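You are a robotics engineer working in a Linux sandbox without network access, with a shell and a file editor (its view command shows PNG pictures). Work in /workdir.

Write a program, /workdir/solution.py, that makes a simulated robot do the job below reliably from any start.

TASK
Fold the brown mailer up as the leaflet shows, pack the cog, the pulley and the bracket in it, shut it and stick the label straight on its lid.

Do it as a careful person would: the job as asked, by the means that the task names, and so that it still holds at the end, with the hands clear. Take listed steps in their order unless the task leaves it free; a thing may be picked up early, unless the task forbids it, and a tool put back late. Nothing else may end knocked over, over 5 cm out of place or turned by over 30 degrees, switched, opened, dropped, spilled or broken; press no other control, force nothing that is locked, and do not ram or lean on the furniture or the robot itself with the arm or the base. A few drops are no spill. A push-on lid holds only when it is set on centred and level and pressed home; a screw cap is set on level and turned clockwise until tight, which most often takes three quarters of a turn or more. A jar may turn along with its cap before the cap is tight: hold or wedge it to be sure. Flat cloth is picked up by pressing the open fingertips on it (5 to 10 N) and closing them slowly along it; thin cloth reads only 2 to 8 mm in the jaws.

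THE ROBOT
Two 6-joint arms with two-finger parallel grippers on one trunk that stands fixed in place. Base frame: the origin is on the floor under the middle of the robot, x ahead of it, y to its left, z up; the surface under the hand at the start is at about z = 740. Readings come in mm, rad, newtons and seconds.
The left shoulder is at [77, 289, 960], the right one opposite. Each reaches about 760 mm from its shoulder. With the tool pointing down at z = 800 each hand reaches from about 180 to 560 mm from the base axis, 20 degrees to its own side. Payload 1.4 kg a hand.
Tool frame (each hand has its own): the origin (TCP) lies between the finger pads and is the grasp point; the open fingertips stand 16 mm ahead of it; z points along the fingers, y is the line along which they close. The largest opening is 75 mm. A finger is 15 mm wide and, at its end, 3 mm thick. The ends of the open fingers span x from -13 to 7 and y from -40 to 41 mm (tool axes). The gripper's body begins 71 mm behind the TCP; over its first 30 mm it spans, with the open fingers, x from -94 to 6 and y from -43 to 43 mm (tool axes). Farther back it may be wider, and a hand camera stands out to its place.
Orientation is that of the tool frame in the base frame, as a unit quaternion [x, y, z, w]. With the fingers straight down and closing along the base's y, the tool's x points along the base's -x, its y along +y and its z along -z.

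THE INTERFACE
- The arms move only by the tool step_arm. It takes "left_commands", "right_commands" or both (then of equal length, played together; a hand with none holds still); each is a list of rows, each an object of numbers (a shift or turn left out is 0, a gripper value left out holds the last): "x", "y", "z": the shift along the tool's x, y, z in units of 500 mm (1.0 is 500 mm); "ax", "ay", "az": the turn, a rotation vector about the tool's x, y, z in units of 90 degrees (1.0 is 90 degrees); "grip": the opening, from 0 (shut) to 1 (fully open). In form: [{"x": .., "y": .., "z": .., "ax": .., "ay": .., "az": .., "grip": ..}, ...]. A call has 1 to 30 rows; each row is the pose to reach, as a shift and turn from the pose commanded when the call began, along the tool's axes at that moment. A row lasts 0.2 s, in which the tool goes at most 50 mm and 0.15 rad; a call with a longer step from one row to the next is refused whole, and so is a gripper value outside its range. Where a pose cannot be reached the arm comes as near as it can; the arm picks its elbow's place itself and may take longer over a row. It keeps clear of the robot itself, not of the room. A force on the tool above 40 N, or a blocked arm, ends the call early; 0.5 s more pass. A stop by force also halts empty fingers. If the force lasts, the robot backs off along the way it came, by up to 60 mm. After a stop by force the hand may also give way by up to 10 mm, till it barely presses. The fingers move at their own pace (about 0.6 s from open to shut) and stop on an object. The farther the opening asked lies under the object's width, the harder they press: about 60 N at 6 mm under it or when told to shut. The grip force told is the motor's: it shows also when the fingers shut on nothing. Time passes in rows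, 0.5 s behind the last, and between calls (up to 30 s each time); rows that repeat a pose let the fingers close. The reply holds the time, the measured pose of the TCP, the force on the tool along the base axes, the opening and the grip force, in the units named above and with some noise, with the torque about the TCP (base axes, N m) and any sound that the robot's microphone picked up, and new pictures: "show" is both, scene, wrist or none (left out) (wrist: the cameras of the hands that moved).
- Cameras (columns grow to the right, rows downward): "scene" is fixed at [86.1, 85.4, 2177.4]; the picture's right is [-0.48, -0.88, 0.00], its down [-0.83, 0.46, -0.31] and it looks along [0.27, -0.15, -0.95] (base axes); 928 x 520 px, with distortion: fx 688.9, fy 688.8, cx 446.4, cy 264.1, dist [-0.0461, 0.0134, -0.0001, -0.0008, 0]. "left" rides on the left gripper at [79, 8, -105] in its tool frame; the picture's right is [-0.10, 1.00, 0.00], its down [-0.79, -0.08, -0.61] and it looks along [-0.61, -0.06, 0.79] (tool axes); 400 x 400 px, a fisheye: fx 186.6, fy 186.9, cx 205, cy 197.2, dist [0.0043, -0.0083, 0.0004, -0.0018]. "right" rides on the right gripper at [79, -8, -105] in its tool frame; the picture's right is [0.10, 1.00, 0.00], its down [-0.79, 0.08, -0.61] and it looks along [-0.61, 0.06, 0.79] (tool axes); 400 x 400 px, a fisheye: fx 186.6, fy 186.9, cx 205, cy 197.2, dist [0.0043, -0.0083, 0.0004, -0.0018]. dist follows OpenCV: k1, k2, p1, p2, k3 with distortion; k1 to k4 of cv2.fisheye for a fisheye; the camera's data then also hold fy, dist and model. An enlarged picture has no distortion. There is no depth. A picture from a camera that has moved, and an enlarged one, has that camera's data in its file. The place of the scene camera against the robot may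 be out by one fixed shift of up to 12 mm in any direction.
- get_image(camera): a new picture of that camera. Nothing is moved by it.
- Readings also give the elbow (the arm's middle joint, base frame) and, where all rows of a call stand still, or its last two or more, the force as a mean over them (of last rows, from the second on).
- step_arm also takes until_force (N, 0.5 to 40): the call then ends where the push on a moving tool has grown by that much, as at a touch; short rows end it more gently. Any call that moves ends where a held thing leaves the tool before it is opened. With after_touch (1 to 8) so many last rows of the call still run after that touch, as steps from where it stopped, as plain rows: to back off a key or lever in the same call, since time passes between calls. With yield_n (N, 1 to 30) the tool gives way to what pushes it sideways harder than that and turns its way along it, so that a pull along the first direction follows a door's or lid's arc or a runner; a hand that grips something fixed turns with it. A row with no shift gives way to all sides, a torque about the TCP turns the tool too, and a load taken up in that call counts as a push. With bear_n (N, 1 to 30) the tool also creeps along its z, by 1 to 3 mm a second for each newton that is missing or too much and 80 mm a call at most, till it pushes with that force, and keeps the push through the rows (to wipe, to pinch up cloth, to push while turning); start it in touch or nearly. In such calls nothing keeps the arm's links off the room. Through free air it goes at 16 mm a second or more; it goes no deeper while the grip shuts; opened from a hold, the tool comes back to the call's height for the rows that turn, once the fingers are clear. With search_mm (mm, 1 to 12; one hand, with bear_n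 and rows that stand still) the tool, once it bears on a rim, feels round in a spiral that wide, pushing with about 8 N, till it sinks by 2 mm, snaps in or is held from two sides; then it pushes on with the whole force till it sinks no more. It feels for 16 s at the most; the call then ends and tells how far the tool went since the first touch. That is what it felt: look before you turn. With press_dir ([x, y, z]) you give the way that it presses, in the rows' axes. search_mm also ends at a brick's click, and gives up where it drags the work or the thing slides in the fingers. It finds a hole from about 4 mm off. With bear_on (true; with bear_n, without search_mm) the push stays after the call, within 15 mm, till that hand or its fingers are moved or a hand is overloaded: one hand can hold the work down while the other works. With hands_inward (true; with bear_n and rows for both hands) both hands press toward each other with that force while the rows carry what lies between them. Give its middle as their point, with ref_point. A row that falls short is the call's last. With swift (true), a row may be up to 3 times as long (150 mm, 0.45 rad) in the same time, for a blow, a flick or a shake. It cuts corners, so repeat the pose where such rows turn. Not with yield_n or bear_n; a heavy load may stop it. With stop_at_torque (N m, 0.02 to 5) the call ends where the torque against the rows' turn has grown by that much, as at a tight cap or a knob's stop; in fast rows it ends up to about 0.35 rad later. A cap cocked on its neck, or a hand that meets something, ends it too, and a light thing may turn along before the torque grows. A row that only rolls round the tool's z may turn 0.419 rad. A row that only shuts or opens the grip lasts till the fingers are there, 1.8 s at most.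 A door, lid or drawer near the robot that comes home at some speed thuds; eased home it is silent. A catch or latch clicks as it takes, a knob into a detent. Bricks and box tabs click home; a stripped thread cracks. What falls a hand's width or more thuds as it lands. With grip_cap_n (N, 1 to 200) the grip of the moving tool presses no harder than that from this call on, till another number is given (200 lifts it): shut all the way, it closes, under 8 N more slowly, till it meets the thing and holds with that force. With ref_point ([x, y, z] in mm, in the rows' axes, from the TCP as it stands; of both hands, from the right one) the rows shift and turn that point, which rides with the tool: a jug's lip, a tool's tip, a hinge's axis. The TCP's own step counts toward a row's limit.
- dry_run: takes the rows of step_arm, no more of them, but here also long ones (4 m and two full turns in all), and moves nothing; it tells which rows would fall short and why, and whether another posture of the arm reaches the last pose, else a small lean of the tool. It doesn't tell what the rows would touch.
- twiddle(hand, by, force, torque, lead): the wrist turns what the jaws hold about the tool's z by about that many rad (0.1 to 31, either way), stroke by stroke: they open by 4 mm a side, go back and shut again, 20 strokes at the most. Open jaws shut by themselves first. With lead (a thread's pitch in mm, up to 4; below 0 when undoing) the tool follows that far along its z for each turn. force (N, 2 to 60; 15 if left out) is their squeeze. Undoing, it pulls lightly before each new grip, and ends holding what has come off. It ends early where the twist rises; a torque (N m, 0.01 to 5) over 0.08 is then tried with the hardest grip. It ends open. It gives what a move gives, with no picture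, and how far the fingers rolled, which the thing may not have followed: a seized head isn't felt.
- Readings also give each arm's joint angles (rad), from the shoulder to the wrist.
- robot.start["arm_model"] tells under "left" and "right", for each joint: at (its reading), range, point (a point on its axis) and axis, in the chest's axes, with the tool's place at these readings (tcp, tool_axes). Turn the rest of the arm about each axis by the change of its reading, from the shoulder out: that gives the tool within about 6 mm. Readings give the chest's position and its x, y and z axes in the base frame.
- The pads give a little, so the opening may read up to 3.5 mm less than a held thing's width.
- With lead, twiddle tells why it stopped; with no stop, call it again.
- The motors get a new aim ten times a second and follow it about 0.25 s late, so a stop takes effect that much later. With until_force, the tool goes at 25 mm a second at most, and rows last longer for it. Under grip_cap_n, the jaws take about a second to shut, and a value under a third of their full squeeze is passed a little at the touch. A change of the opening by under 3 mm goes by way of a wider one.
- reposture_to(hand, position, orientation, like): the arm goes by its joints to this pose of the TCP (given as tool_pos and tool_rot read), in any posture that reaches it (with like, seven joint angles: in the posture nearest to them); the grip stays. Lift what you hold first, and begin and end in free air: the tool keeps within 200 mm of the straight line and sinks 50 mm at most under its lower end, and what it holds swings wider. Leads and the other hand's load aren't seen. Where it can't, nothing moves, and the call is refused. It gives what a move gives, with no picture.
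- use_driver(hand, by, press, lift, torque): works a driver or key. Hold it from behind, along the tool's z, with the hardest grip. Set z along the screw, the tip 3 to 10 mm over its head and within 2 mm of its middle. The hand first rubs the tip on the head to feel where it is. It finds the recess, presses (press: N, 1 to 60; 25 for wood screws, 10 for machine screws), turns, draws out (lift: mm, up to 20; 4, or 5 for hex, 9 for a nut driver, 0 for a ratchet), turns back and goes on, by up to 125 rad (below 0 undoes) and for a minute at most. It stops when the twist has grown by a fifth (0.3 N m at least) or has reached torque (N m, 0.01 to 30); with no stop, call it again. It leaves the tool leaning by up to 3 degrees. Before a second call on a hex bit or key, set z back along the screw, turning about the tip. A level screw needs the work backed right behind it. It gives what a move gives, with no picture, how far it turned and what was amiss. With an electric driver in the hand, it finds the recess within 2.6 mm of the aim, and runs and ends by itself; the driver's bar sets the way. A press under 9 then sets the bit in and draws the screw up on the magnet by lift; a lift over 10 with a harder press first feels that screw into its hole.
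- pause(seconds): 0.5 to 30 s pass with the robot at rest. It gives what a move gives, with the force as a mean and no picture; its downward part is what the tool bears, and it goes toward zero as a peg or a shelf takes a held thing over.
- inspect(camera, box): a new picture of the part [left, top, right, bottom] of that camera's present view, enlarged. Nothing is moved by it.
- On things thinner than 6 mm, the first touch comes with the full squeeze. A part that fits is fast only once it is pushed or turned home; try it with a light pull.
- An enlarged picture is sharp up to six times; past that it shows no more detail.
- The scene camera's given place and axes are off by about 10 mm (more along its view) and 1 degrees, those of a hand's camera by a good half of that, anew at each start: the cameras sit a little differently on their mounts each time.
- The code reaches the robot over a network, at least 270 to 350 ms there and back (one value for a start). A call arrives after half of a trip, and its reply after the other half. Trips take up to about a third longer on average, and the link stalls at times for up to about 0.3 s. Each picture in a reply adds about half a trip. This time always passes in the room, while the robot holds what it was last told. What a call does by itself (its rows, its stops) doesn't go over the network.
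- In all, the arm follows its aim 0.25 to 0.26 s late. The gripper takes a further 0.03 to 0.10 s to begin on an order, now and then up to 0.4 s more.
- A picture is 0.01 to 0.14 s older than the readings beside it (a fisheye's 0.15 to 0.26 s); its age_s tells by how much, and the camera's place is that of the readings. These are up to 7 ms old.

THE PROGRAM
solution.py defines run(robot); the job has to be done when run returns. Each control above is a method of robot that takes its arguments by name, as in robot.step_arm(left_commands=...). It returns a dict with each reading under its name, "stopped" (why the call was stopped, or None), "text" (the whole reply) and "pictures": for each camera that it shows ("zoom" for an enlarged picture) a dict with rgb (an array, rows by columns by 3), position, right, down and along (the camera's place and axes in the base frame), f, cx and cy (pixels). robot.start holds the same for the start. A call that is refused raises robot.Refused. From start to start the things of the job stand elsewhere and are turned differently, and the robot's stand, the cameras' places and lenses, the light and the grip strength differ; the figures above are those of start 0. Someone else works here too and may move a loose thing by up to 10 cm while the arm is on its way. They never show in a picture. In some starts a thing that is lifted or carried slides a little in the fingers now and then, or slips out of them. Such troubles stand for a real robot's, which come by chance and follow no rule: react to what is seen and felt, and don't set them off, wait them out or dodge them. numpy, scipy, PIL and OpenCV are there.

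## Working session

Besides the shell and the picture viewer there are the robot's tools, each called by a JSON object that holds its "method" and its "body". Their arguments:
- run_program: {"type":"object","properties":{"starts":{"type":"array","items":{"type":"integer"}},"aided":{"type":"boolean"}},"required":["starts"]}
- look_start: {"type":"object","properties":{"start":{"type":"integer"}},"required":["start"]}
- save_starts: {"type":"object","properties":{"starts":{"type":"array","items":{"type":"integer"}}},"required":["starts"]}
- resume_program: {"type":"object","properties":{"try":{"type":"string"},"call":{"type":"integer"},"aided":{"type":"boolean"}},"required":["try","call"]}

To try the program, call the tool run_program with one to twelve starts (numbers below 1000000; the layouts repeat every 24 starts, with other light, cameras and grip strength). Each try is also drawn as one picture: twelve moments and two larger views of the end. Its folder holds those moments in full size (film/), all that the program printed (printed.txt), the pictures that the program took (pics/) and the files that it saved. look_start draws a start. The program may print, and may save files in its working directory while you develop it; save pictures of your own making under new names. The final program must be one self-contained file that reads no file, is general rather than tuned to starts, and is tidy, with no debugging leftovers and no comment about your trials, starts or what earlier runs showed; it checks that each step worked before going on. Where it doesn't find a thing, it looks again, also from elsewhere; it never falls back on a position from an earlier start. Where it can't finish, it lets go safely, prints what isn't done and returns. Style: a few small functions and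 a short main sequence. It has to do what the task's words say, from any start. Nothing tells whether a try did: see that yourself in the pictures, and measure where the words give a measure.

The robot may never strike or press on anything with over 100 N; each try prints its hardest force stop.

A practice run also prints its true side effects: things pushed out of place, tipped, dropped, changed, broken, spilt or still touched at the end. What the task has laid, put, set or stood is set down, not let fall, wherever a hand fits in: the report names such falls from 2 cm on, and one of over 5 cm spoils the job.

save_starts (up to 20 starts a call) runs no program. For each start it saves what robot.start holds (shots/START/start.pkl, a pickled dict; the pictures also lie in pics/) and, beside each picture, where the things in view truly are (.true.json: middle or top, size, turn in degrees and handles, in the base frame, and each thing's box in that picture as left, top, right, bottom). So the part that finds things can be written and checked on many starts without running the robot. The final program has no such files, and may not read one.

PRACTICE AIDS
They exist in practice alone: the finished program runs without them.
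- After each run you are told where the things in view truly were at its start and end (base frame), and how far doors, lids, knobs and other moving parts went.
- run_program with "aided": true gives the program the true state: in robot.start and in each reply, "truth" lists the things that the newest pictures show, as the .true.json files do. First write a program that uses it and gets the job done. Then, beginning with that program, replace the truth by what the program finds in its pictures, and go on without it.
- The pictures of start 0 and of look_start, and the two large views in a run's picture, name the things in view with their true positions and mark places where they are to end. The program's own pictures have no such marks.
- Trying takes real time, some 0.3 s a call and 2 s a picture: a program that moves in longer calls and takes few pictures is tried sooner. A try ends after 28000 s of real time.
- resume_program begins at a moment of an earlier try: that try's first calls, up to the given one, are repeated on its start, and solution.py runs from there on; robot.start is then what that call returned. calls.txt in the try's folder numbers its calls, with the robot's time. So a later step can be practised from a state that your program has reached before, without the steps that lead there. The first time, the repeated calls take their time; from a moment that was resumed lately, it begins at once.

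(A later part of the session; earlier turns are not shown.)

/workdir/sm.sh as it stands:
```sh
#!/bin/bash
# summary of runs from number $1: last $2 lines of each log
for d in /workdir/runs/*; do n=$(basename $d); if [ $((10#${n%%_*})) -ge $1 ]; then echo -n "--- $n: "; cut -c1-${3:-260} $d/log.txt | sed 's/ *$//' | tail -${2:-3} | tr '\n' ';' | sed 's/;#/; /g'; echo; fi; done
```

{"method": "run_program", "body": {"starts": [24,25,26,28,29,33,34,36,37,44,45,46], "aided": true}}

```text
start 24: the program ran to its end; ended at 961 s after 480 calls; force stops 0; side effects: post label is still touched; picture: runs/089_start24/film.png
truly, at the start (base frame, mm): brown mailer middle [445.0, -136.0, 741.0], turned -81.0 degrees; cog middle [510.0, 370.0, 748.0], turned 41.0 degrees; brown mailer inside top [449.0, -136.0, 743.0], turned -81.0 degrees; pulley middle [349.0, 250.0, 748.0], turned -14.0 degrees; bracket middle [406.0, 326.0, 748.0], turned 146.0 degrees; label middle [429.0, -450.0, 815.0], turned -106.0 degrees; brown mailer front wall middle [361.0, -150.0, 741.0], turned to 0.0 degrees (shut 90.0, open 0.0); brown mailer left front ear middle [344.0, -39.0, 741.0], turned to -0.0 degrees (shut 90.0, open 0.0); brown mailer left outer wall middle [425.0, -11.0, 741.0], turned to -0.0 degrees (shut 90.0, open 0.0); brown mailer right front ear middle [381.0, -261.0, 741.0], turned to -0.0 degrees (shut 90.0, open 0.0); brown mailer left wall top middle [419.0, 26.0, 741.0], turned to -0.0 degrees (shut 90.0, open 0.0); brown mailer left inner wall middle [413.0, 62.0, 741.0], turned to -0.0 degrees (shut 90.0, open 0.0); brown mailer back wall middle [530.0, -122.0, 741.0], turned to -0.0 degrees (shut 90.0, open 0.0); brown mailer right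 outer wall middle [466.0, -262.0, 741.0], turned to -0.0 degrees (shut 90.0, open 0.0); brown mailer left back ear middle [510.0, -12.0, 741.0], turned to 0.0 degrees (shut 90.0, open 0.0); brown mailer right wall top middle [472.0, -299.0, 741.0], turned to -0.0 degrees (shut 90.0, open 0.0)
truly, at the end (base frame, mm): brown mailer middle [345.0, 131.0, 741.0], turned -85.0 degrees; pulley middle [363.0, 130.0, 751.0], turned 7.0 degrees; bracket middle [352.0, 188.0, 751.0], turned 96.0 degrees; label middle [188.0, -574.0, 946.0], turned 180.0 degrees; label feeder middle [470.0, -462.0, 777.0], turned -106.0 degrees; brown mailer left lid wing middle [347.0, 213.0, 847.0], turned to 90.0 degrees (shut 90.0, open 0.0); brown mailer left wall top middle [337.0, 220.0, 810.0], turned to 85.2 degrees (shut 90.0, open 0.0); brown mailer left outer wall middle [337.0, 224.0, 776.0], turned to 89.6 degrees (shut 90.0, open 0.0); brown mailer left inner wall middle [337.0, 217.0, 777.0], turned to 94.2 degrees (shut 90.0, open 0.0)
truly, parts that move: brown mailer front wall turns from 90 (shut) to 0 (open) degrees: 0 at the start, 0 to 145.9 on the way, 84.5 at the end; brown mailer left front ear turns from 90 (shut) to 0 (open) degrees: -0 at the start, -23.2 to 172 on the way, 89.4 at the end; brown mailer left outer wall turns from 90 (shut) to 0 (open) degrees: -0 at the start, -0.2 to 90.4 on the way, 89.6 at the end; brown mailer right front ear turns from 90 (shut) to 0 (open) degrees: -0 at the start, -23.2 to 172 on the way, 89.4 at the end; brown mailer left wall top turns from 90 (shut) to 0 (open) degrees: -0 at the start, -0 to 94.9 on the way, 85.2 at the end; brown mailer left inner wall turns from 90 (shut) to 0 (open) degrees: -0 at the start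, -0 to 122.4 on the way, 94.2 at the end; brown mailer back wall turns from 90 (shut) to 0 (open) degrees: -0 at the start, -0.3 to 145.4 on the way, 91.1 at the end; brown mailer right outer wall turns from 90 (shut) to 0 (open) degrees: -0 at the start, -0.1 to 90.4 on the way, 89.7 at the end

start 25: the program ran to its end; ended at 227 s after 181 calls; force stops 0; side effects: none; picture: runs/089_start25/film.png
truly, at the start (base frame, mm): brown mailer middle [298.0, -69.0, 741.0], turned -105.0 degrees; cog middle [435.0, 305.0, 748.0], turned -142.0 degrees; brown mailer inside top [302.0, -71.0, 743.0], turned -105.0 degrees; pulley middle [444.0, 194.0, 748.0], turned -36.0 degrees; bracket middle [269.0, 163.0, 748.0], turned -173.0 degrees; label middle [519.0, -320.0, 815.0], turned -55.0 degrees; brown mailer left wall top middle [341.0, 90.0, 741.0], turned to -0.0 degrees (shut 90.0, open 0.0); brown mailer left inner wall middle [350.0, 125.0, 741.0], turned to -0.0 degrees (shut 90.0, open 0.0); brown mailer left outer wall middle [331.0, 54.0, 741.0], turned to -0.0 degrees (shut 90.0, open 0.0); brown mailer back wall middle [381.0, -92.0, 741.0], turned to -0.0 degrees (shut 90.0, open 0.0); brown mailer left front ear middle [246.0, 61.0, 741.0], turned to -0.0 degrees (shut 90.0, open 0.0); brown mailer right outer wall middle [265.0, -193.0, 741.0], turned to -0.0 degrees (shut 90.0, open 0.0); brown mailer right back ear middle [350.0, -200.0, 741.0], turned to 0.0 degrees (shut 90.0, open 0.0); brown mailer right wall top middle [255.0, -229.0, 741.0], turned to -0.0 degrees (shut 90.0, open 0.0); brown mailer front wall middle [216.0, -47.0, 741.0], turned to 0.0 degrees (shut 90.0, open 0.0); brown mailer right front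 ear middle [187.0, -156.0, 741.0], turned to -0.0 degrees (shut 90.0, open 0.0)
truly, at the end (base frame, mm): brown mailer middle [298.0, -69.0, 741.0], turned -105.0 degrees; cog middle [422.0, 417.0, 748.0], turned -124.0 degrees; brown mailer inside top [302.0, -71.0, 743.0], turned -105.0 degrees; pulley middle [621.0, 347.0, 748.0], turned -16.0 degrees; bracket middle [269.0, 163.0, 748.0], turned -173.0 degrees; label middle [519.0, -320.0, 815.0], turned -55.0 degrees; brown mailer right inner wall middle [245.0, -264.0, 741.0], turned to -0.0 degrees (shut 90.0, open 0.0); brown mailer right wall top middle [255.0, -229.0, 741.0], turned to -0.0 degrees (shut 90.0, open 0.0); brown mailer right outer wall middle [265.0, -193.0, 741.0], turned to -0.0 degrees (shut 90.0, open 0.0)
truly, parts that move: brown mailer left wall top turns from 90 (shut) to 0 (open) degrees: -0 at the start, -0 to -0 on the way, -0 at the end; brown mailer left inner wall turns from 90 (shut) to 0 (open) degrees: -0 at the start, -0 to -0 on the way, -0 at the end; brown mailer left outer wall turns from 90 (shut) to 0 (open) degrees: -0 at the start, -0 to -0 on the way, -0 at the end; brown mailer back wall turns from 90 (shut) to 0 (open) degrees: -0 at the start, -0 to -0 on the way, -0 at the end; brown mailer left front ear turns from 90 (shut) to 0 (open) degrees: -0 at the start, -0 to -0 on the way, -0 at the end; brown mailer right outer wall turns from 90 (shut) to 0 (open) degrees: -0 at the start, -0 to -0 on the way, -0 at the end; brown mailer right back ear turns from 90 (shut) to 0 (open) degrees: 0 at the start, 0 to 0 on the way, 0 at the end; brown mailer right wall top turns from 90 (shut) to 0 (open) degrees: -0 at the start, -0 to -0 on the way, -0 at the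 end

start 26: the program ran to its end; ended at 535 s after 290 calls; force stops 1, the hardest at 40 N; side effects: post box lid is still touched; post box right inner is still touched; picture: runs/089_start26/film.png
truly, at the start (base frame, mm): brown mailer middle [448.0, 29.0, 741.0], turned -48.0 degrees; cog middle [357.0, 429.0, 748.0], turned 130.0 degrees; brown mailer inside top [451.0, 31.0, 743.0], turned -48.0 degrees; pulley middle [554.0, 421.0, 748.0], turned 157.0 degrees; bracket middle [391.0, 264.0, 748.0], turned -66.0 degrees; label middle [474.0, -330.0, 815.0], turned -98.0 degrees; brown mailer left inner wall middle [312.0, 177.0, 741.0], turned to -0.0 degrees (shut 90.0, open 0.0); brown mailer left wall top middle [337.0, 150.0, 741.0], turned to -0.0 degrees (shut 90.0, open 0.0); brown mailer left front ear middle [310.0, 55.0, 741.0], turned to -0.0 degrees (shut 90.0, open 0.0); brown mailer front wall middle [385.0, -29.0, 741.0], turned to 0.0 degrees (shut 90.0, open 0.0); brown mailer left back ear middle [434.0, 168.0, 741.0], turned to 0.0 degrees (shut 90.0, open 0.0); brown mailer left outer wall middle [362.0, 123.0, 741.0], turned to -0.0 degrees (shut 90.0, open 0.0); brown mailer left lid wing middle [500.0, 221.0, 741.0], turned to 0.0 degrees (shut 90.0, open 0.0); brown mailer right front ear middle [462.0, -111.0, 741.0], turned to -0.0 degrees (shut 90.0, open 0.0); brown mailer back wall middle [511.0, 86.0, 741.0], turned to -0.0 degrees (shut 90.0, open 0.0); brown mailer lid middle [573.0, 143.0, 741.0], turned to -0.0 degrees (shut 90.0, open 0.0)
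truly, at the end (base frame, mm): brown mailer middle [330.0, 115.0, 788.0], turned -120.0 degrees; cog middle [357.0, 429.0, 748.0], turned 130.0 degrees; brown mailer inside top [333.0, 113.0, 785.0], turned -120.0 degrees; pulley middle [554.0, 421.0, 748.0], turned 157.0 degrees; bracket middle [435.0, 479.0, 748.0], turned -65.0 degrees; label middle [474.0, -330.0, 815.0], turned -98.0 degrees; brown mailer right lid wing middle [401.0, -50.0, 744.0], turned to 0.1 degrees (shut 90.0, open 0.0); brown mailer lid middle [455.0, 42.0, 743.0], turned to -0.4 degrees (shut 90.0, open 0.0); brown mailer tuck flap middle [525.0, 2.0, 743.0], turned to 1.3 degrees (shut 90.0, open 0.0); brown mailer right back ear middle [325.0, -13.0, 743.0], turned to -4.7 degrees (shut 90.0, open 0.0); brown mailer right inner wall middle [337.0, -7.0, 831.0], turned to 34.1 degrees (shut 90.0, open 0.0); brown mailer back wall middle [383.0, 84.0, 744.0], turned to 57.7 degrees (shut 90.0, open 0.0); brown mailer left front ear middle [381.0, 215.0, 855.0], turned to -12.4 degrees (shut 90.0, open 0.0); brown mailer right wall top middle [307.0, -24.0, 820.0], turned to 59.2 degrees (shut 90.0, open 0.0); brown mailer right outer wall middle [294.0, 5.0, 804.0], turned to 54.2 degrees (shut 90.0, open 0.0); brown mailer front wall middle [329.0, 116.0, 853.0], turned to 82.2 degrees (shut 90.0, open 0.0)
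truly, parts that move: brown mailer left inner wall turns from 90 (shut) to 0 (open) degrees: -0 at the start, -0 to 59.5 on the way, 29.6 at the end; brown mailer left wall top turns from 90 (shut) to 0 (open) degrees: -0 at the start, -0 to 31.9 on the way, 13.1 at the end; brown mailer left front ear turns from 90 (shut) to 0 (open) degrees: -0 at the start, -32.7 to 0.1 on the way, -12.4 at the end; brown mailer front wall turns from 90 (shut) to 0 (open) degrees: 0 at the start, 0 to 149.1 on the way, 82.2 at the end; brown mailer left back ear turns from 90 (shut) to 0 (open) degrees: 0 at the start, -6.1 to 0.8 on the way, -5.2 at the end; brown mailer left outer wall turns from 90 (shut) to 0 (open) degrees: -0 at the start, -0.9 to 4.8 on the way, 0.7 at the end; brown mailer left lid wing turns from 90 (shut) to 0 (open) degrees: 0 at the start, 0 to 0.2 on the way, 0.2 at the end; brown mailer right front ear turns from 90 (shut) to 0 (open) degrees: -0 at the start, -32.7 to 126.4 on the way, 89.1 at the end

start 28: the program ran to its end; ended at 275 s after 195 calls; force stops 0; side effects: none; picture: runs/089_start28/film.png
truly, at the start (base frame, mm): brown mailer middle [478.0, -143.0, 741.0], turned 155.0 degrees; cog middle [440.0, 164.0, 748.0], turned 141.0 degrees; brown mailer inside top [476.0, -147.0, 743.0], turned 155.0 degrees; pulley middle [592.0, 128.0, 748.0], turned -144.0 degrees; bracket middle [358.0, 361.0, 748.0], turned 47.0 degrees; label middle [571.0, -465.0, 815.0], turned -121.0 degrees; brown mailer right back ear middle [340.0, -171.0, 741.0], turned to 0.0 degrees (shut 90.0, open 0.0); brown mailer right lid wing middle [309.0, -250.0, 741.0], turned to 0.0 degrees (shut 90.0, open 0.0); brown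 mailer right wall top middle [329.0, -72.0, 741.0], turned to -0.0 degrees (shut 90.0, open 0.0); brown mailer right inner wall middle [296.0, -57.0, 741.0], turned to -0.0 degrees (shut 90.0, open 0.0); brown mailer right outer wall middle [363.0, -88.0, 741.0], turned to -0.0 degrees (shut 90.0, open 0.0); brown mailer back wall middle [441.0, -220.0, 741.0], turned to -0.0 degrees (shut 90.0, open 0.0); brown mailer lid middle [405.0, -296.0, 741.0], turned to -0.0 degrees (shut 90.0, open 0.0); brown mailer right front ear middle [412.0, -19.0, 741.0], turned to -0.0 degrees (shut 90.0, open 0.0); brown mailer tuck flap middle [371.0, -369.0, 741.0], turned to -0.0 degrees (shut 90.0, open 0.0); brown mailer front wall middle [514.0, -66.0, 741.0], turned to 0.0 degrees (shut 90.0, open 0.0)
truly, at the end (base frame, mm): brown mailer middle [478.0, -143.0, 741.0], turned 155.0 degrees; cog middle [634.0, 107.0, 748.0], turned 146.0 degrees; brown mailer inside top [476.0, -147.0, 743.0], turned 155.0 degrees; pulley middle [685.0, 115.0, 748.0], turned -68.0 degrees; bracket middle [358.0, 361.0, 748.0], turned 47.0 degrees; label middle [571.0, -465.0, 815.0], turned -121.0 degrees; brown mailer tuck flap middle [371.0, -369.0, 741.0], turned to -0.0 degrees (shut 90.0, open 0.0); brown mailer right lid wing middle [309.0, -250.0, 741.0], turned to 0.0 degrees (shut 90.0, open 0.0); brown mailer lid middle [405.0, -296.0, 741.0], turned to -0.0 degrees (shut 90.0, open 0.0)
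truly, parts that move: brown mailer right back ear turns from 90 (shut) to 0 (open) degrees: 0 at the start, 0 to 0 on the way, 0 at the end; brown mailer right lid wing turns from 90 (shut) to 0 (open) degrees: 0 at the start, 0 to 0 on the way, 0 at the end; brown mailer right wall top turns from 90 (shut) to 0 (open) degrees: -0 at the start, -0 to -0 on the way, -0 at the end; brown mailer right inner wall turns from 90 (shut) to 0 (open) degrees: -0 at the start, -0 to -0 on the way, -0 at the end; brown mailer right outer wall turns from 90 (shut) to 0 (open) degrees: -0 at the start, -0 to -0 on the way, -0 at the end; brown mailer back wall turns from 90 (shut) to 0 (open) degrees: -0 at the start, -0 to -0 on the way, -0 at the end; brown mailer lid turns from 90 (shut) to 0 (open) degrees: -0 at the start, -0 to -0 on the way, -0 at the end; brown mailer right front ear turns from 90 (shut) to 0 (open) degrees: -0 at the start, -0 to -0 on the way, -0 at the end

start 29: the program ran to its end; ended at 916 s after 460 calls; force stops 0; side effects: post box lid is still touched; post box flap is still touched; picture: runs/089_start29/film.png
truly, at the start (base frame, mm): brown mailer middle [427.0, 176.0, 741.0], turned -114.0 degrees; cog middle [339.0, 399.0, 748.0], turned 60.0 degrees; brown mailer inside top [430.0, 174.0, 743.0], turned -114.0 degrees; pulley middle [293.0, 308.0, 748.0], turned -72.0 degrees; bracket middle [265.0, 411.0, 748.0], turned -67.0 degrees; label middle [478.0, -354.0, 815.0], turned -72.0 degrees; brown mailer right front ear middle [304.0, 107.0, 741.0], turned to -0.0 degrees (shut 90.0, open 0.0); brown mailer right inner wall middle [344.0, -8.0, 741.0], turned to -0.0 degrees (shut 90.0, open 0.0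); brown mailer right wall top middle [359.0, 26.0, 741.0], turned to -0.0 degrees (shut 90.0, open 0.0); brown mailer left front ear middle [396.0, 313.0, 741.0], turned to -0.0 degrees (shut 90.0, open 0.0); brown mailer right outer wall middle [375.0, 60.0, 741.0], turned to -0.0 degrees (shut 90.0, open 0.0); brown mailer left wall top middle [494.0, 327.0, 741.0], turned to -0.0 degrees (shut 90.0, open 0.0); brown mailer left inner wall middle [509.0, 360.0, 741.0], turned to -0.0 degrees (shut 90.0, open 0.0); brown mailer left outer wall middle [479.0, 292.0, 741.0], turned to -0.0 degrees (shut 90.0, open 0.0); brown mailer right back ear middle [457.0, 39.0, 741.0], turned to 0.0 degrees (shut 90.0, open 0.0); brown mailer front wall middle [349.0, 211.0, 741.0], turned to 0.0 degrees (shut 90.0, open 0.0)
truly, at the end (base frame, mm): brown mailer middle [359.0, 225.0, 834.0], turned -46.0 degrees; cog middle [423.0, 202.0, 819.0], turned 48.0 degrees; brown mailer inside top [362.0, 228.0, 834.0], turned -46.0 degrees; pulley middle [388.0, 241.0, 830.0], turned -30.0 degrees; bracket middle [362.0, 287.0, 837.0], turned -11.0 degrees; label middle [478.0, -354.0, 815.0], turned -72.0 degrees; brown mailer lid middle [427.0, 261.0, 928.0], turned to 15.9 degrees (shut 90.0, open 0.0); brown mailer tuck flap middle [419.0, 233.0, 988.0], turned to 70.1 degrees (shut 90.0, open 0.0); brown mailer left lid wing middle [353.0, 301.0, 948.0], turned to 87.9 degrees (shut 90.0, open 0.0); brown mailer left wall top middle [325.0, 294.0, 917.0], turned to 85.5 degrees (shut 90.0, open 0.0); brown mailer back wall middle [404.0, 264.0, 848.0], turned to 91.1 degrees (shut 90.0, open 0.0); brown mailer right lid wing middle [465.0, 186.0, 910.0], turned to 89.5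 degrees (shut 90.0, open 0.0); brown mailer left inner wall middle [314.0, 288.0, 886.0], turned to 93.9 degrees (shut 90.0, open 0.0); brown mailer front wall middle [339.0, 189.0, 884.0], turned to 84.4 degrees (shut 90.0, open 0.0); brown mailer left outer wall middle [309.0, 293.0, 887.0], turned to 89.6 degrees (shut 90.0, open 0.0); brown mailer left front ear middle [292.0, 268.0, 897.0], turned to 89.4 degrees (shut 90.0, open 0.0)
truly, parts that move: brown mailer right front ear turns from 90 (shut) to 0 (open) degrees: -0 at the start, -32.6 to 172 on the way, 89.5 at the end; brown mailer right inner wall turns from 90 (shut) to 0 (open) degrees: -0 at the start, -0 to 117.8 on the way, 101 at the end; brown mailer right wall top turns from 90 (shut) to 0 (open) degrees: -0 at the start, -0 to 80.4 on the way, 78.3 at the end; brown mailer left front ear turns from 90 (shut) to 0 (open) degrees: -0 at the start, -32.6 to 172 on the way, 89.4 at the end; brown mailer right outer wall turns from 90 (shut) to 0 (open) degrees: -0 at the start, -0.1 to 90.4 on the way, 89.7 at the end; brown mailer left wall top turns from 90 (shut) to 0 (open) degrees: -0 at the start, -0 to 94.4 on the way, 85.5 at the end; brown mailer left inner wall turns from 90 (shut) to 0 (open) degrees: -0 at the start, -0 to 127 on the way, 93.9 at the end; brown mailer left outer wall turns from 90 (shut) to 0 (open) degrees: -0 at the start, -0.9 to 90.3 on the way, 89.6 at the end

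start 33: the program ran to its end; ended at 886 s after 463 calls; force stops 0; side effects: none; picture: runs/089_start33/film.png
truly, at the start (base frame, mm): brown mailer middle [455.0, 23.0, 741.0], turned -62.0 degrees; cog middle [456.0, 450.0, 748.0], turned -47.0 degrees; brown mailer inside top [458.0, 24.0, 743.0], turned -62.0 degrees; pulley middle [584.0, 287.0, 748.0], turned -107.0 degrees; bracket middle [723.0, 263.0, 748.0], turned 43.0 degrees; label middle [557.0, -295.0, 815.0], turned -97.0 degrees; brown mailer left inner wall middle [362.0, 201.0, 741.0], turned to -0.0 degrees (shut 90.0, open 0.0); brown mailer left wall top middle [379.0, 169.0, 741.0], turned to -0.0 degrees (shut 90.0, open 0.0); brown mailer left outer wall middle [396.0, 136.0, 741.0], turned to -0.0 degrees (shut 90.0, open 0.0); brown mailer left back ear middle [477.0, 161.0, 741.0], turned to 0.0 degrees (shut 90.0, open 0.0); brown mailer left front ear middle [328.0, 84.0, 741.0], turned to -0.0 degrees (shut 90.0, open 0.0); brown mailer left lid wing middle [555.0, 195.0, 741.0], turned to 0.0 degrees (shut 90.0, open 0.0); brown mailer front wall middle [379.0, -17.0, 741.0], turned to 0.0 degrees (shut 90.0, open 0.0); brown mailer back wall middle [531.0, 62.0, 741.0], turned to -0.0 degrees (shut 90.0, open 0.0); brown mailer right front ear middle [432.0, -116.0, 741.0], turned to -0.0 degrees (shut 90.0, open 0.0); brown mailer lid middle [605.0, 101.0, 741.0], turned to -0.0 degrees (shut 90.0, open 0.0)
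truly, at the end (base frame, mm): brown mailer middle [421.0, -42.0, 741.0], turned -111.0 degrees; cog middle [422.0, -90.0, 751.0], turned -94.0 degrees; brown mailer inside top [425.0, -44.0, 743.0], turned -111.0 degrees; pulley middle [621.0, 348.0, 748.0], turned -103.0 degrees; bracket middle [440.0, 10.0, 751.0], turned 79.0 degrees; label middle [480.0, -266.0, 740.0], turned -92.0 degrees
truly, parts that move: brown mailer left inner wall turns from 90 (shut) to 0 (open) degrees: -0 at the start, -0 to 115.9 on the way, 85.7 at the end; brown mailer left wall top turns from 90 (shut) to 0 (open) degrees: -0 at the start, -0 to 94.1 on the way, 93.7 at the end; brown mailer left outer wall turns from 90 (shut) to 0 (open) degrees: -0 at the start, -0.1 to 89.9 on the way, 89.6 at the end; brown mailer left back ear turns from 90 (shut) to 0 (open) degrees: 0 at the start, -6.1 to 152.9 on the way, 89.4 at the end; brown mailer left front ear turns from 90 (shut) to 0 (open) degrees: -0 at the start, -27.9 to 172 on the way, 89.4 at the end; brown mailer left lid wing turns from 90 (shut) to 0 (open) degrees: 0 at the start, -1.4 to 0.1 on the way, -1.3 at the end; brown mailer front wall turns from 90 (shut) to 0 (open) degrees: 0 at the start, -0.1 to 147.4 on the way, 89 at the end; brown mailer back wall turns from 90 (shut) to 0 (open) degrees: -0 at the start, -0.3 to 145 on the way, 89.7 at the end

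start 34: the program ran to its end; ended at 276 s after 196 calls; force stops 0; side effects: none; picture: runs/089_start34/film.png
truly, at the start (base frame, mm): brown mailer middle [452.0, 72.0, 741.0], turned -108.0 degrees; cog middle [636.0, 287.0, 748.0], turned -150.0 degrees; brown mailer inside top [456.0, 71.0, 743.0], turned -108.0 degrees; pulley middle [670.0, 410.0, 748.0], turned -4.0 degrees; bracket middle [719.0, 119.0, 748.0], turned 103.0 degrees; label middle [551.0, -453.0, 815.0], turned -78.0 degrees; brown mailer right inner wall middle [391.0, -120.0, 741.0], turned to -0.0 degrees (shut 90.0, open 0.0); brown mailer right wall top middle [402.0, -85.0, 741.0], turned to -0.0 degrees (shut 90.0, open 0.0); brown mailer right front ear middle [338.0, -10.0, 741.0], turned to -0.0 degrees (shut 90.0, open 0.0); brown mailer left front ear middle [406.0, 205.0, 741.0], turned to -0.0 degrees (shut 90.0, open 0.0); brown mailer right outer wall middle [413.0, -50.0, 741.0], turned to -0.0 degrees (shut 90.0, open 0.0); brown mailer front wall middle [371.0, 98.0, 741.0], turned to 0.0 degrees (shut 90.0, open 0.0); brown mailer right back ear middle [498.0, -61.0, 741.0], turned to 0.0 degrees (shut 90.0, open 0.0); brown mailer left outer wall middle [490.0, 193.0, 741.0], turned to -0.0 degrees (shut 90.0, open 0.0); brown mailer left wall top middle [502.0, 229.0, 741.0], turned to -0.0 degrees (shut 90.0, open 0.0); brown mailer left inner wall middle [513.0, 264.0, 741.0], turned to -0.0 degrees (shut 90.0, open 0.0)
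truly, at the end (base frame, mm): brown mailer middle [451.0, 71.0, 742.0], turned -108.0 degrees; cog middle [572.0, 385.0, 748.0], turned -142.0 degrees; brown mailer inside top [455.0, 70.0, 743.0], turned -108.0 degrees; pulley middle [670.0, 410.0, 748.0], turned -4.0 degrees; bracket middle [722.0, 109.0, 748.0], turned 126.0 degrees; label middle [551.0, -453.0, 815.0], turned -78.0 degrees
truly, parts that move: brown mailer right inner wall turns from 90 (shut) to 0 (open) degrees: -0 at the start, -0 to -0 on the way, -0 at the end; brown mailer right wall top turns from 90 (shut) to 0 (open) degrees: -0 at the start, -0 to -0 on the way, -0 at the end; brown mailer right front ear turns from 90 (shut) to 0 (open) degrees: -0 at the start, -0 to -0 on the way, -0 at the end; brown mailer left front ear turns from 90 (shut) to 0 (open) degrees: -0 at the start, -0 to -0 on the way, -0 at the end; brown mailer right outer wall turns from 90 (shut) to 0 (open) degrees: -0 at the start, -0 to -0 on the way, -0 at the end; brown mailer front wall turns from 90 (shut) to 0 (open) degrees: 0 at the start, 0 to 0 on the way, 0 at the end; brown mailer right back ear turns from 90 (shut) to 0 (open) degrees: 0 at the start, 0 to 0 on the way, 0 at the end; brown mailer left outer wall turns from 90 (shut) to 0 (open) degrees: -0 at the start, -0 to -0 on the way, 0 at the end

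start 36: the program ran to its end; ended at 1025 s after 503 calls; force stops 0; side effects: post box lid is still touched; post box flap is still touched; picture: runs/089_start36/film.png
truly, at the start (base frame, mm): brown mailer middle [514.0, -51.0, 741.0], turned 88.0 degrees; cog middle [449.0, 238.0, 748.0], turned 11.0 degrees; brown mailer inside top [510.0, -51.0, 743.0], turned 88.0 degrees; pulley middle [515.0, 289.0, 748.0], turned -12.0 degrees; bracket middle [366.0, 318.0, 748.0], turned 96.0 degrees; label middle [650.0, -249.0, 815.0], turned -82.0 degrees; brown mailer right lid wing middle [349.0, 61.0, 741.0], turned to 0.0 degrees (shut 90.0, open 0.0); brown mailer right back ear middle [434.0, 64.0, 741.0], turned to 0.0 degrees (shut 90.0, open 0.0); brown mailer right inner wall middle [520.0, 150.0, 741.0], turned to -0.0 degrees (shut 90.0, open 0.0); brown mailer right wall top middle [519.0, 114.0, 741.0], turned to -0.0 degrees (shut 90.0, open 0.0); brown mailer right outer wall middle [518.0, 76.0, 741.0], turned to -0.0 degrees (shut 90.0, open 0.0); brown mailer lid middle [345.0, -46.0, 741.0], turned to -0.0 degrees (shut 90.0, open 0.0); brown mailer tuck flap middle [265.0, -43.0, 741.0], turned to -0.0 degrees (shut 90.0, open 0.0); brown mailer back wall middle [428.0, -48.0, 741.0], turned to -0.0 degrees (shut 90.0, open 0.0); brown mailer right front ear middle [602.0, 59.0, 741.0], turned to -0.0 degrees (shut 90.0, open 0.0); brown mailer left lid wing middle [342.0, -153.0, 741.0], turned to 0.0 degrees (shut 90.0, open 0.0)
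truly, at the end (base frame, mm): brown mailer middle [360.0, 203.0, 832.0], turned -45.0 degrees; cog middle [425.0, 180.0, 818.0], turned 62.0 degrees; brown mailer inside top [363.0, 206.0, 832.0], turned -45.0 degrees; pulley middle [390.0, 219.0, 829.0], turned 42.0 degrees; bracket middle [361.0, 252.0, 837.0], turned 135.0 degrees; label middle [650.0, -249.0, 815.0], turned -82.0 degrees; brown mailer lid middle [427.0, 239.0, 927.0], turned to 13.9 degrees (shut 90.0, open 0.0); brown mailer tuck flap middle [419.0, 211.0, 987.0], turned to 71.3 degrees (shut 90.0, open 0.0); brown mailer left lid wing middle [353.0, 278.0, 947.0], turned to 89.3 degrees (shut 90.0, open 0.0); brown mailer left wall top middle [324.0, 271.0, 915.0], turned to 86.9 degrees (shut 90.0, open 0.0); brown mailer back wall middle [405.0, 242.0, 847.0], turned to 91.1 degrees (shut 90.0, open 0.0); brown mailer right lid wing middle [467.0, 163.0, 910.0], turned to 87.5 degrees (shut 90.0, open 0.0); brown mailer left inner wall middle [314.0, 265.0, 883.0], turned to 92.5 degrees (shut 90.0, open 0.0); brown mailer front wall middle [339.0, 166.0, 880.0], turned to 84.5 degrees (shut 90.0, open 0.0); brown mailer left outer wall middle [309.0, 270.0, 884.0], turned to 89.6 degrees (shut 90.0, open 0.0); brown mailer left front ear middle [291.0, 245.0, 893.0], turned to 89.4 degrees (shut 90.0, open 0.0)
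truly, parts that move: brown mailer right lid wing turns from 90 (shut) to 0 (open) degrees: 0 at the start, -1.5 to 164.8 on the way, 87.5 at the end; brown mailer right back ear turns from 90 (shut) to 0 (open) degrees: 0 at the start, -19.1 to 145.9 on the way, 89.5 at the end; brown mailer right inner wall turns from 90 (shut) to 0 (open) degrees: -0 at the start, -0 to 121.7 on the way, 95 at the end; brown mailer right wall top turns from 90 (shut) to 0 (open) degrees: -0 at the start, -0 to 88 on the way, 84.3 at the end; brown mailer right outer wall turns from 90 (shut) to 0 (open) degrees: -0 at the start, -0.1 to 90.4 on the way, 89.6 at the end; brown mailer lid turns from 90 (shut) to 0 (open) degrees: -0 at the start, -1.4 to 42.6 on the way, 13.9 at the end; brown mailer tuck flap turns from 90 (shut) to 0 (open) degrees: -0 at the start, -0 to 113.7 on the way, 71.3 at the end; brown mailer back wall turns from 90 (shut) to 0 (open) degrees: -0 at the start, -0.3 to 145.3 on the way, 91.1 at the end

start 37: the program ran to its end; ended at 1039 s after 530 calls; force stops 1, the hardest at 40 N; side effects: post label is still touched; picture: runs/089_start37/film.png
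truly, at the start (base frame, mm): brown mailer middle [449.0, 54.0, 741.0], turned 170.0 degrees; cog middle [214.0, 297.0, 748.0], turned -83.0 degrees; brown mailer inside top [448.0, 50.0, 743.0], turned 170.0 degrees; pulley middle [497.0, 253.0, 748.0], turned 46.0 degrees; bracket middle [240.0, 381.0, 748.0], turned 137.0 degrees; label middle [438.0, -410.0, 815.0], turned -90.0 degrees; brown mailer right lid wing middle [315.0, -94.0, 741.0], turned to 0.0 degrees (shut 90.0, open 0.0); brown mailer right back ear middle [324.0, -10.0, 741.0], turned to 0.0 degrees (shut 90.0, open 0.0); brown mailer right front ear middle [353.0, 156.0, 741.0], turned to -0.0 degrees (shut 90.0, open 0.0); brown mailer right wall top middle [287.0, 82.0, 741.0], turned to -0.0 degrees (shut 90.0, open 0.0); brown mailer right outer wall middle [323.0, 76.0, 741.0], turned to -0.0 degrees (shut 90.0, open 0.0); brown mailer right inner wall middle [251.0, 89.0, 741.0], turned to -0.0 degrees (shut 90.0, open 0.0); brown mailer lid middle [420.0, -113.0, 741.0], turned to -0.0 degrees (shut 90.0, open 0.0); brown mailer back wall middle [434.0, -31.0, 741.0], turned to -0.0 degrees (shut 90.0, open 0.0); brown mailer front wall middle [464.0, 138.0, 741.0], turned to 0.0 degrees (shut 90.0, open 0.0); brown mailer tuck flap middle [406.0, -192.0, 741.0], turned to -0.0 degrees (shut 90.0, open 0.0)
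truly, at the end (base frame, mm): brown mailer middle [343.0, 189.0, 741.0], turned -85.0 degrees; brown mailer inside top [346.0, 190.0, 743.0], turned -85.0 degrees; pulley middle [369.0, 185.0, 751.0], turned 50.0 degrees; bracket middle [349.0, 251.0, 751.0], turned 77.0 degrees; label middle [357.0, 78.0, 848.0], turned -80.0 degrees; brown mailer right lid wing middle [358.0, 111.0, 846.0], turned to 95.6 degrees (shut 90.0, open 0.0); brown mailer right wall top middle [351.0, 99.0, 810.0], turned to 85.2 degrees (shut 90.0, open 0.0); brown mailer right front ear middle [319.0, 96.0, 776.0], turned to 89.5 degrees (shut 90.0, open 0.0); brown mailer right outer wall middle [351.0, 96.0, 776.0], turned to 89.6 degrees (shut 90.0, open 0.0); brown mailer tuck flap middle [325.0, 188.0, 910.0], turned to 51.4 degrees (shut 90.0, open 0.0); brown mailer lid middle [373.0, 192.0, 856.0], turned to 21.3 degrees (shut 90.0, open 0.0); brown mailer front wall middle [288.0, 184.0, 775.0], turned to 84.5 degrees (shut 90.0, open 0.0); brown mailer back wall middle [393.0, 194.0, 776.0], turned to 91.1 degrees (shut 90.0, open 0.0); brown mailer left lid wing middle [343.0, 272.0, 846.0], turned to 88.6 degrees (shut 90.0, open 0.0); brown mailer left wall top middle [334.0, 279.0, 810.0], turned to 89.0 degrees (shut 90.0, open 0.0); brown mailer left inner wall middle [334.0, 275.0, 776.0], turned to 90.4 degrees (shut 90.0, open 0.0)
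truly, parts that move: brown mailer right lid wing turns from 90 (shut) to 0 (open) degrees: 0 at the start, -0.9 to 165.3 on the way, 95.6 at the end; brown mailer right back ear turns from 90 (shut) to 0 (open) degrees: 0 at the start, -17.8 to 146.4 on the way, 89.5 at the end; brown mailer right front ear turns from 90 (shut) to 0 (open) degrees: -0 at the start, -39.7 to 172 on the way, 89.5 at the end; brown mailer right wall top turns from 90 (shut) to 0 (open) degrees: -0 at the start, -0 to 89.6 on the way, 85.2 at the end; brown mailer right outer wall turns from 90 (shut) to 0 (open) degrees: -0 at the start, -0.1 to 90.2 on the way, 89.6 at the end; brown mailer right inner wall turns from 90 (shut) to 0 (open) degrees: -0 at the start, -0 to 118.2 on the way, 94.2 at the end; brown mailer lid turns from 90 (shut) to 0 (open) degrees: -0 at the start, -2.7 to 45.4 on the way, 21.3 at the end; brown mailer back wall turns from 90 (shut) to 0 (open) degrees: -0 at the start, -0.4 to 145.3 on the way, 91.1 at the end

start 44: the program ran to its end; ended at 877 s after 530 calls; force stops 0; side effects: none; picture: runs/089_start44/film.png
truly, at the start (base frame, mm): brown mailer middle [525.0, 20.0, 742.0], turned 123.0 degrees; cog middle [507.0, 291.0, 748.0], turned 149.0 degrees; brown mailer inside top [522.0, 17.0, 743.0], turned 123.0 degrees; pulley middle [298.0, 190.0, 748.0], turned -169.0 degrees; bracket middle [283.0, 410.0, 748.0], turned 4.0 degrees; label middle [344.0, -419.0, 815.0], turned -116.0 degrees; brown mailer right inner wall middle [417.0, 189.0, 742.0], turned to 0.0 degrees (shut 90.0, open 0.0); brown mailer right wall top middle [437.0, 159.0, 741.0], turned to 0.0 degrees (shut 90.0, open 0.0); brown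 mailer tuck flap middle [315.0, -115.0, 742.0], turned to -0.0 degrees (shut 90.0, open 0.0); brown mailer right outer wall middle [457.0, 127.0, 741.0], turned to -0.0 degrees (shut 90.0, open 0.0); brown mailer right back ear middle [394.0, 69.0, 742.0], turned to -0.0 degrees (shut 90.0, open 0.0); brown mailer right lid wing middle [325.0, 19.0, 742.0], turned to 0.1 degrees (shut 90.0, open 0.0); brown mailer lid middle [382.0, -72.0, 742.0], turned to 0.0 degrees (shut 90.0, open 0.0); brown mailer right front ear middle [536.0, 160.0, 742.0], turned to -0.0 degrees (shut 90.0, open 0.0); brown mailer left lid wing middle [440.0, -161.0, 742.0], turned to 0.0 degrees (shut 90.0, open 0.0); brown mailer back wall middle [453.0, -26.0, 741.0], turned to 0.0 degrees (shut 90.0, open 0.0)
truly, at the end (base frame, mm): brown mailer middle [403.0, 27.0, 741.0], turned -94.0 degrees; cog middle [412.0, -24.0, 751.0], turned 112.0 degrees; brown mailer inside top [407.0, 27.0, 743.0], turned -94.0 degrees; pulley middle [382.0, 376.0, 748.0], turned -126.0 degrees; bracket middle [283.0, 410.0, 748.0], turned 4.0 degrees; label middle [344.0, -419.0, 815.0], turned -116.0 degrees; label feeder middle [383.0, -438.0, 777.0], turned -116.0 degrees
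truly, parts that move: brown mailer right inner wall turns from 90 (shut) to 0 (open) degrees: 0 at the start, -0.1 to 116.1 on the way, 98.6 at the end; brown mailer right wall top turns from 90 (shut) to 0 (open) degrees: 0 at the start, 0 to 82.2 on the way, 80.8 at the end; brown mailer tuck flap turns from 90 (shut) to 0 (open) degrees: -0 at the start, -0 to 1.6 on the way, 1.4 at the end; brown mailer right outer wall turns from 90 (shut) to 0 (open) degrees: -0 at the start, -0.1 to 90.1 on the way, 89.7 at the end; brown mailer right back ear turns from 90 (shut) to 0 (open) degrees: -0 at the start, -16.8 to 143.6 on the way, 89.5 at the end; brown mailer right lid wing turns from 90 (shut) to 0 (open) degrees: 0.1 at the start, -0.5 to 0.8 on the way, -0.5 at the end; brown mailer lid turns from 90 (shut) to 0 (open) degrees: 0 at the start, -0.1 to 6.5 on the way, 1.1 at the end; brown mailer right front ear turns from 90 (shut) to 0 (open) degrees: -0 at the start, -31.6 to 172 on the way, 89.5 at the end

start 45: the program ran to its end; ended at 854 s after 503 calls; force stops 0; side effects: none; picture: runs/089_start45/film.png
truly, at the start (base frame, mm): brown mailer middle [497.0, -53.0, 741.0], turned 11.0 degrees; cog middle [587.0, 398.0, 748.0], turned -176.0 degrees; brown mailer inside top [496.0, -49.0, 743.0], turned 11.0 degrees; pulley middle [577.0, 224.0, 748.0], turned 125.0 degrees; bracket middle [421.0, 369.0, 748.0], turned -121.0 degrees; label middle [545.0, -365.0, 815.0], turned -92.0 degrees; brown mailer tuck flap middle [451.0, 192.0, 741.0], turned to -0.0 degrees (shut 90.0, open 0.0); brown mailer left lid wing middle [361.0, 93.0, 741.0], turned to 0.0 degrees (shut 90.0, open 0.0); brown mailer lid middle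 [466.0, 113.0, 741.0], turned to -0.0 degrees (shut 90.0, open 0.0); brown mailer left back ear middle [371.0, 9.0, 741.0], turned to 0.0 degrees (shut 90.0, open 0.0); brown mailer back wall middle [481.0, 31.0, 741.0], turned to -0.0 degrees (shut 90.0, open 0.0); brown mailer right lid wing middle [571.0, 132.0, 741.0], turned to 0.0 degrees (shut 90.0, open 0.0); label feeder middle [588.0, -367.0, 777.0], turned -92.0 degrees; brown mailer left front ear middle [402.0, -157.0, 741.0], turned to -0.0 degrees (shut 90.0, open 0.0); brown mailer left outer wall middle [372.0, -77.0, 741.0], turned to -0.0 degrees (shut 90.0, open 0.0); brown mailer left wall top middle [335.0, -84.0, 741.0], turned to -0.0 degrees (shut 90.0, open 0.0)
truly, at the end (base frame, mm): brown mailer middle [403.0, 31.0, 741.0], turned -91.0 degrees; cog middle [418.0, -23.0, 751.0], turned -173.0 degrees; brown mailer inside top [407.0, 31.0, 743.0], turned -91.0 degrees; pulley middle [505.0, 413.0, 748.0], turned 155.0 degrees; bracket middle [421.0, 369.0, 748.0], turned -121.0 degrees; label middle [545.0, -365.0, 815.0], turned -92.0 degrees
truly, parts that move: brown mailer tuck flap turns from 90 (shut) to 0 (open) degrees: -0 at the start, -0 to 1.8 on the way, 1.5 at the end; brown mailer left lid wing turns from 90 (shut) to 0 (open) degrees: 0 at the start, -1.5 to 0.5 on the way, -1.4 at the end; brown mailer lid turns from 90 (shut) to 0 (open) degrees: -0 at the start, -0 to 6.7 on the way, 1.2 at the end; brown mailer left back ear turns from 90 (shut) to 0 (open) degrees: 0 at the start, -6.5 to 149.2 on the way, 89.5 at the end; brown mailer back wall turns from 90 (shut) to 0 (open) degrees: -0 at the start, -0.3 to 145.1 on the way, 90.2 at the end; brown mailer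 right lid wing turns from 90 (shut) to 0 (open) degrees: 0 at the start, -1.4 to 0.7 on the way, -1.2 at the end; brown mailer left front ear turns from 90 (shut) to 0 (open) degrees: -0 at the start, -31.4 to 172 on the way, 89.5 at the end; brown mailer left outer wall turns from 90 (shut) to 0 (open) degrees: -0 at the start, -1.6 to 90 on the way, 89.6 at the end

start 46: the program ran to its end; ended at 1032 s after 515 calls; force stops 0; side effects: post box lid is still touched; post box flap is still touched; picture: runs/089_start46/film.png
truly, at the start (base frame, mm): brown mailer middle [536.0, 82.0, 741.0], turned 143.0 degrees; cog middle [551.0, 510.0, 748.0], turned 37.0 degrees; brown mailer inside top [534.0, 79.0, 743.0], turned 143.0 degrees; pulley middle [325.0, 352.0, 748.0], turned -128.0 degrees; bracket middle [612.0, 414.0, 748.0], turned 67.0 degrees; label middle [538.0, -260.0, 815.0], turned -90.0 degrees; brown mailer right lid wing middle [349.0, 10.0, 741.0], turned to 0.0 degrees (shut 90.0, open 0.0); brown mailer tuck flap middle [387.0, -119.0, 741.0], turned to -0.0 degrees (shut 90.0, open 0.0); brown mailer right back ear middle [395.0, 82.0, 741.0], turned to 0.0 degrees (shut 90.0, open 0.0); brown mailer lid middle [435.0, -54.0, 741.0], turned to -0.0 degrees (shut 90.0, open 0.0); brown mailer right inner wall middle [374.0, 202.0, 741.0], turned to -0.0 degrees (shut 90.0, open 0.0); brown mailer right wall top middle [404.0, 180.0, 741.0], turned to -0.0 degrees (shut 90.0, open 0.0); brown mailer back wall middle [485.0, 13.0, 741.0], turned to -0.0 degrees (shut 90.0, open 0.0); brown mailer right outer wall middle [434.0, 158.0, 741.0], turned to -0.0 degrees (shut 90.0, open 0.0); brown mailer right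 front ear middle [496.0, 216.0, 741.0], turned to -0.0 degrees (shut 90.0, open 0.0); brown mailer left lid wing middle [521.0, -118.0, 741.0], turned to 0.0 degrees (shut 90.0, open 0.0)
truly, at the end (base frame, mm): brown mailer middle [133.0, 524.0, 886.0], turned 2.0 degrees; cog middle [185.0, 556.0, 852.0], turned 111.0 degrees; pulley middle [151.0, 557.0, 872.0], turned -33.0 degrees; bracket middle [113.0, 568.0, 891.0], turned 44.0 degrees; label middle [421.0, -256.0, 740.0], turned -94.0 degrees; brown mailer lid middle [183.0, 597.0, 968.0], turned to 15.0 degrees (shut 90.0, open 0.0); brown mailer tuck flap middle [217.0, 573.0, 1020.0], turned to 70.3 degrees (shut 90.0, open 0.0); brown mailer left lid wing middle [117.0, 570.0, 1012.0], turned to 94.1 degrees (shut 90.0, open 0.0); brown mailer left wall top middle [91.0, 544.0, 989.0], turned to 87.2 degrees (shut 90.0, open 0.0); brown mailer right lid wing middle [254.0, 575.0, 924.0], turned to 87.6 degrees (shut 90.0, open 0.0); brown mailer back wall middle [139.0, 583.0, 899.0], turned to 91.1 degrees (shut 90.0, open 0.0); brown mailer front wall middle [161.0, 484.0, 927.0], turned to 84.9 degrees (shut 90.0, open 0.0); brown mailer left outer wall middle [71.0, 532.0, 963.0], turned to 89.6 degrees (shut 90.0, open 0.0); brown mailer left front ear middle [81.0, 502.0, 970.0], turned to 89.4 degrees (shut 90.0, open 0.0); brown mailer right wall top middle [243.0, 550.0, 892.0], turned to 82.1 degrees (shut 90.0, open 0.0); brown mailer right inner wall middle [224.0, 539.0, 868.0], turned to 97.2 degrees (shut 90.0, open 0.0)
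truly, parts that move: brown mailer right lid wing turns from 90 (shut) to 0 (open) degrees: 0 at the start, -0.3 to 166.1 on the way, 87.6 at the end; brown mailer tuck flap turns from 90 (shut) to 0 (open) degrees: -0 at the start, -1.2 to 116.1 on the way, 70.3 at the end; brown mailer right back ear turns from 90 (shut) to 0 (open) degrees: 0 at the start, -17.1 to 158.4 on the way, 89.5 at the end; brown mailer lid turns from 90 (shut) to 0 (open) degrees: -0 at the start, -1.8 to 45.3 on the way, 15 at the end; brown mailer right inner wall turns from 90 (shut) to 0 (open) degrees: -0 at the start, -0 to 116.3 on the way, 97.2 at the end; brown mailer right wall top turns from 90 (shut) to 0 (open) degrees: -0 at the start, -0.1 to 85.6 on the way, 82.1 at the end; brown mailer back wall turns from 90 (shut) to 0 (open) degrees: -0 at the start, -0.4 to 145.2 on the way, 91.1 at the end; brown mailer right outer wall turns from 90 (shut) to 0 (open) degrees: -0 at the start, -0.1 to 90.3 on the way, 89.6 at the end
```

```bash
cd /workdir; ./sm.sh 89 3
```

```text
--- 089_start24: #468 close look ((1.6 3.2) 0.5) 1; 473 in hand None 0.11; 480 FAIL main:133 labelling label:116 stick_label label:41 find_label arm.Failed: the label is not on its feeder;
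--- 089_start25: #175 found pulley (-2.1 -3.3) 0.96; 179 close look bracket None 0.39; 181 FAIL main:40 clear parts:156 make_ready arm.Failed: the parts cannot be brought out of the way;
--- 089_start26: #289 STOP row 7 (right hand): the arm was blocked (hand on something outside); 290 STOP row 13 (right hand): the arm was blocked (hand on something outside); 290 FAIL main:81 right_lock steps:263 lock_side steps:251 press_home fold:120 move arm:169 move arm:181 move_both dbg:44 call AssertionError: too many stops;
--- 089_start28: #191 close look cog ((-4 2) 0) 0.79; 192 grasped 0 43; 195 FAIL main:40 clear parts:156 make_ready arm.Failed: the parts cannot be brought out of the way;
--- 089_start29: #446 shutting RBE=90; 460 shutting LI=94 LT=86 X=359 Y=225 Z=93 back=91 lid=16 tilt=24 tuck=70 yaw=-46 ERR (12 42 -6.8) !lid+69 !tuck+20 !back-8 0.41; 460 FAIL main:127 shutting lab:23 look fold:147 look arm.Failed: the mailer is not to be seen as it should be;
--- 089_start33: #458 packed? bracket None 0.39; 463 packed? bracket (24 28) 0.87; 463 FAIL main:98 packing parts:197 pack TypeError: slice indices must be integers or None or have an __index__ method;
--- 089_start34: #192 close look bracket ((8 5) 12) 0.67; 193 grasped 0 7; 196 FAIL main:40 clear parts:156 make_ready arm.Failed: the parts cannot be brought out of the way;
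--- 089_start36: #489 shutting; 503 shutting LI=92 LT=87 X=360 Y=203 Z=91 back=91 lid=14 tilt=23 tuck=71 yaw=-45 ERR (-1.2 62 -1.8) !lid+88 !tuck+19 !back-9 0.39; 503 FAIL main:127 shutting lab:23 look fold:147 look arm.Failed: the mailer is not to be seen as it should be;
--- 089_start37: #527 in hand ((0 -14) -11) 0.62; 530 lay_label LI=90 RW=96 X=343 Y=189 lid=21 tuck=51 yaw=-85 ERR (-52 34 0.1) !tuck+44 !lid+76 !back+11 !LI-13 0.29; 530 FAIL main:133 labelling label:117 stick_label label:88 lay_label lab:23 look fold:147 look arm.Failed: the mailer is not to be seen as it should be;
--- 089_start44: #524 found pulley (-1 -4.3) 0.93; 528 close look bracket None 0.45; 530 FAIL main:98 packing parts:200 pack arm.Failed: the bracket does not get into the box;
--- 089_start45: #497 found pulley (2 -4.9) 0.95; 501 close look bracket None 0.43; 503 FAIL main:98 packing parts:200 pack arm.Failed: the bracket does not get into the box;
--- 089_start46: #508 shutting LI=92 LT=87 X=335 Y=225 Z=92 lid=15 tilt=24 tuck=71 yaw=-44 ERR (16 28 -2.7) !lid+73 !tuck+19 0.65; 515 shutting X=133 Y=524 Z=145 tilt=37 yaw=2 ERR (193 -325 -50) !lid+72 !tuck+20 0.06; 515 FAIL main:129 shutting lab:23 look fold:147 look arm.Failed: the mailer is not to be seen as it should be;
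```

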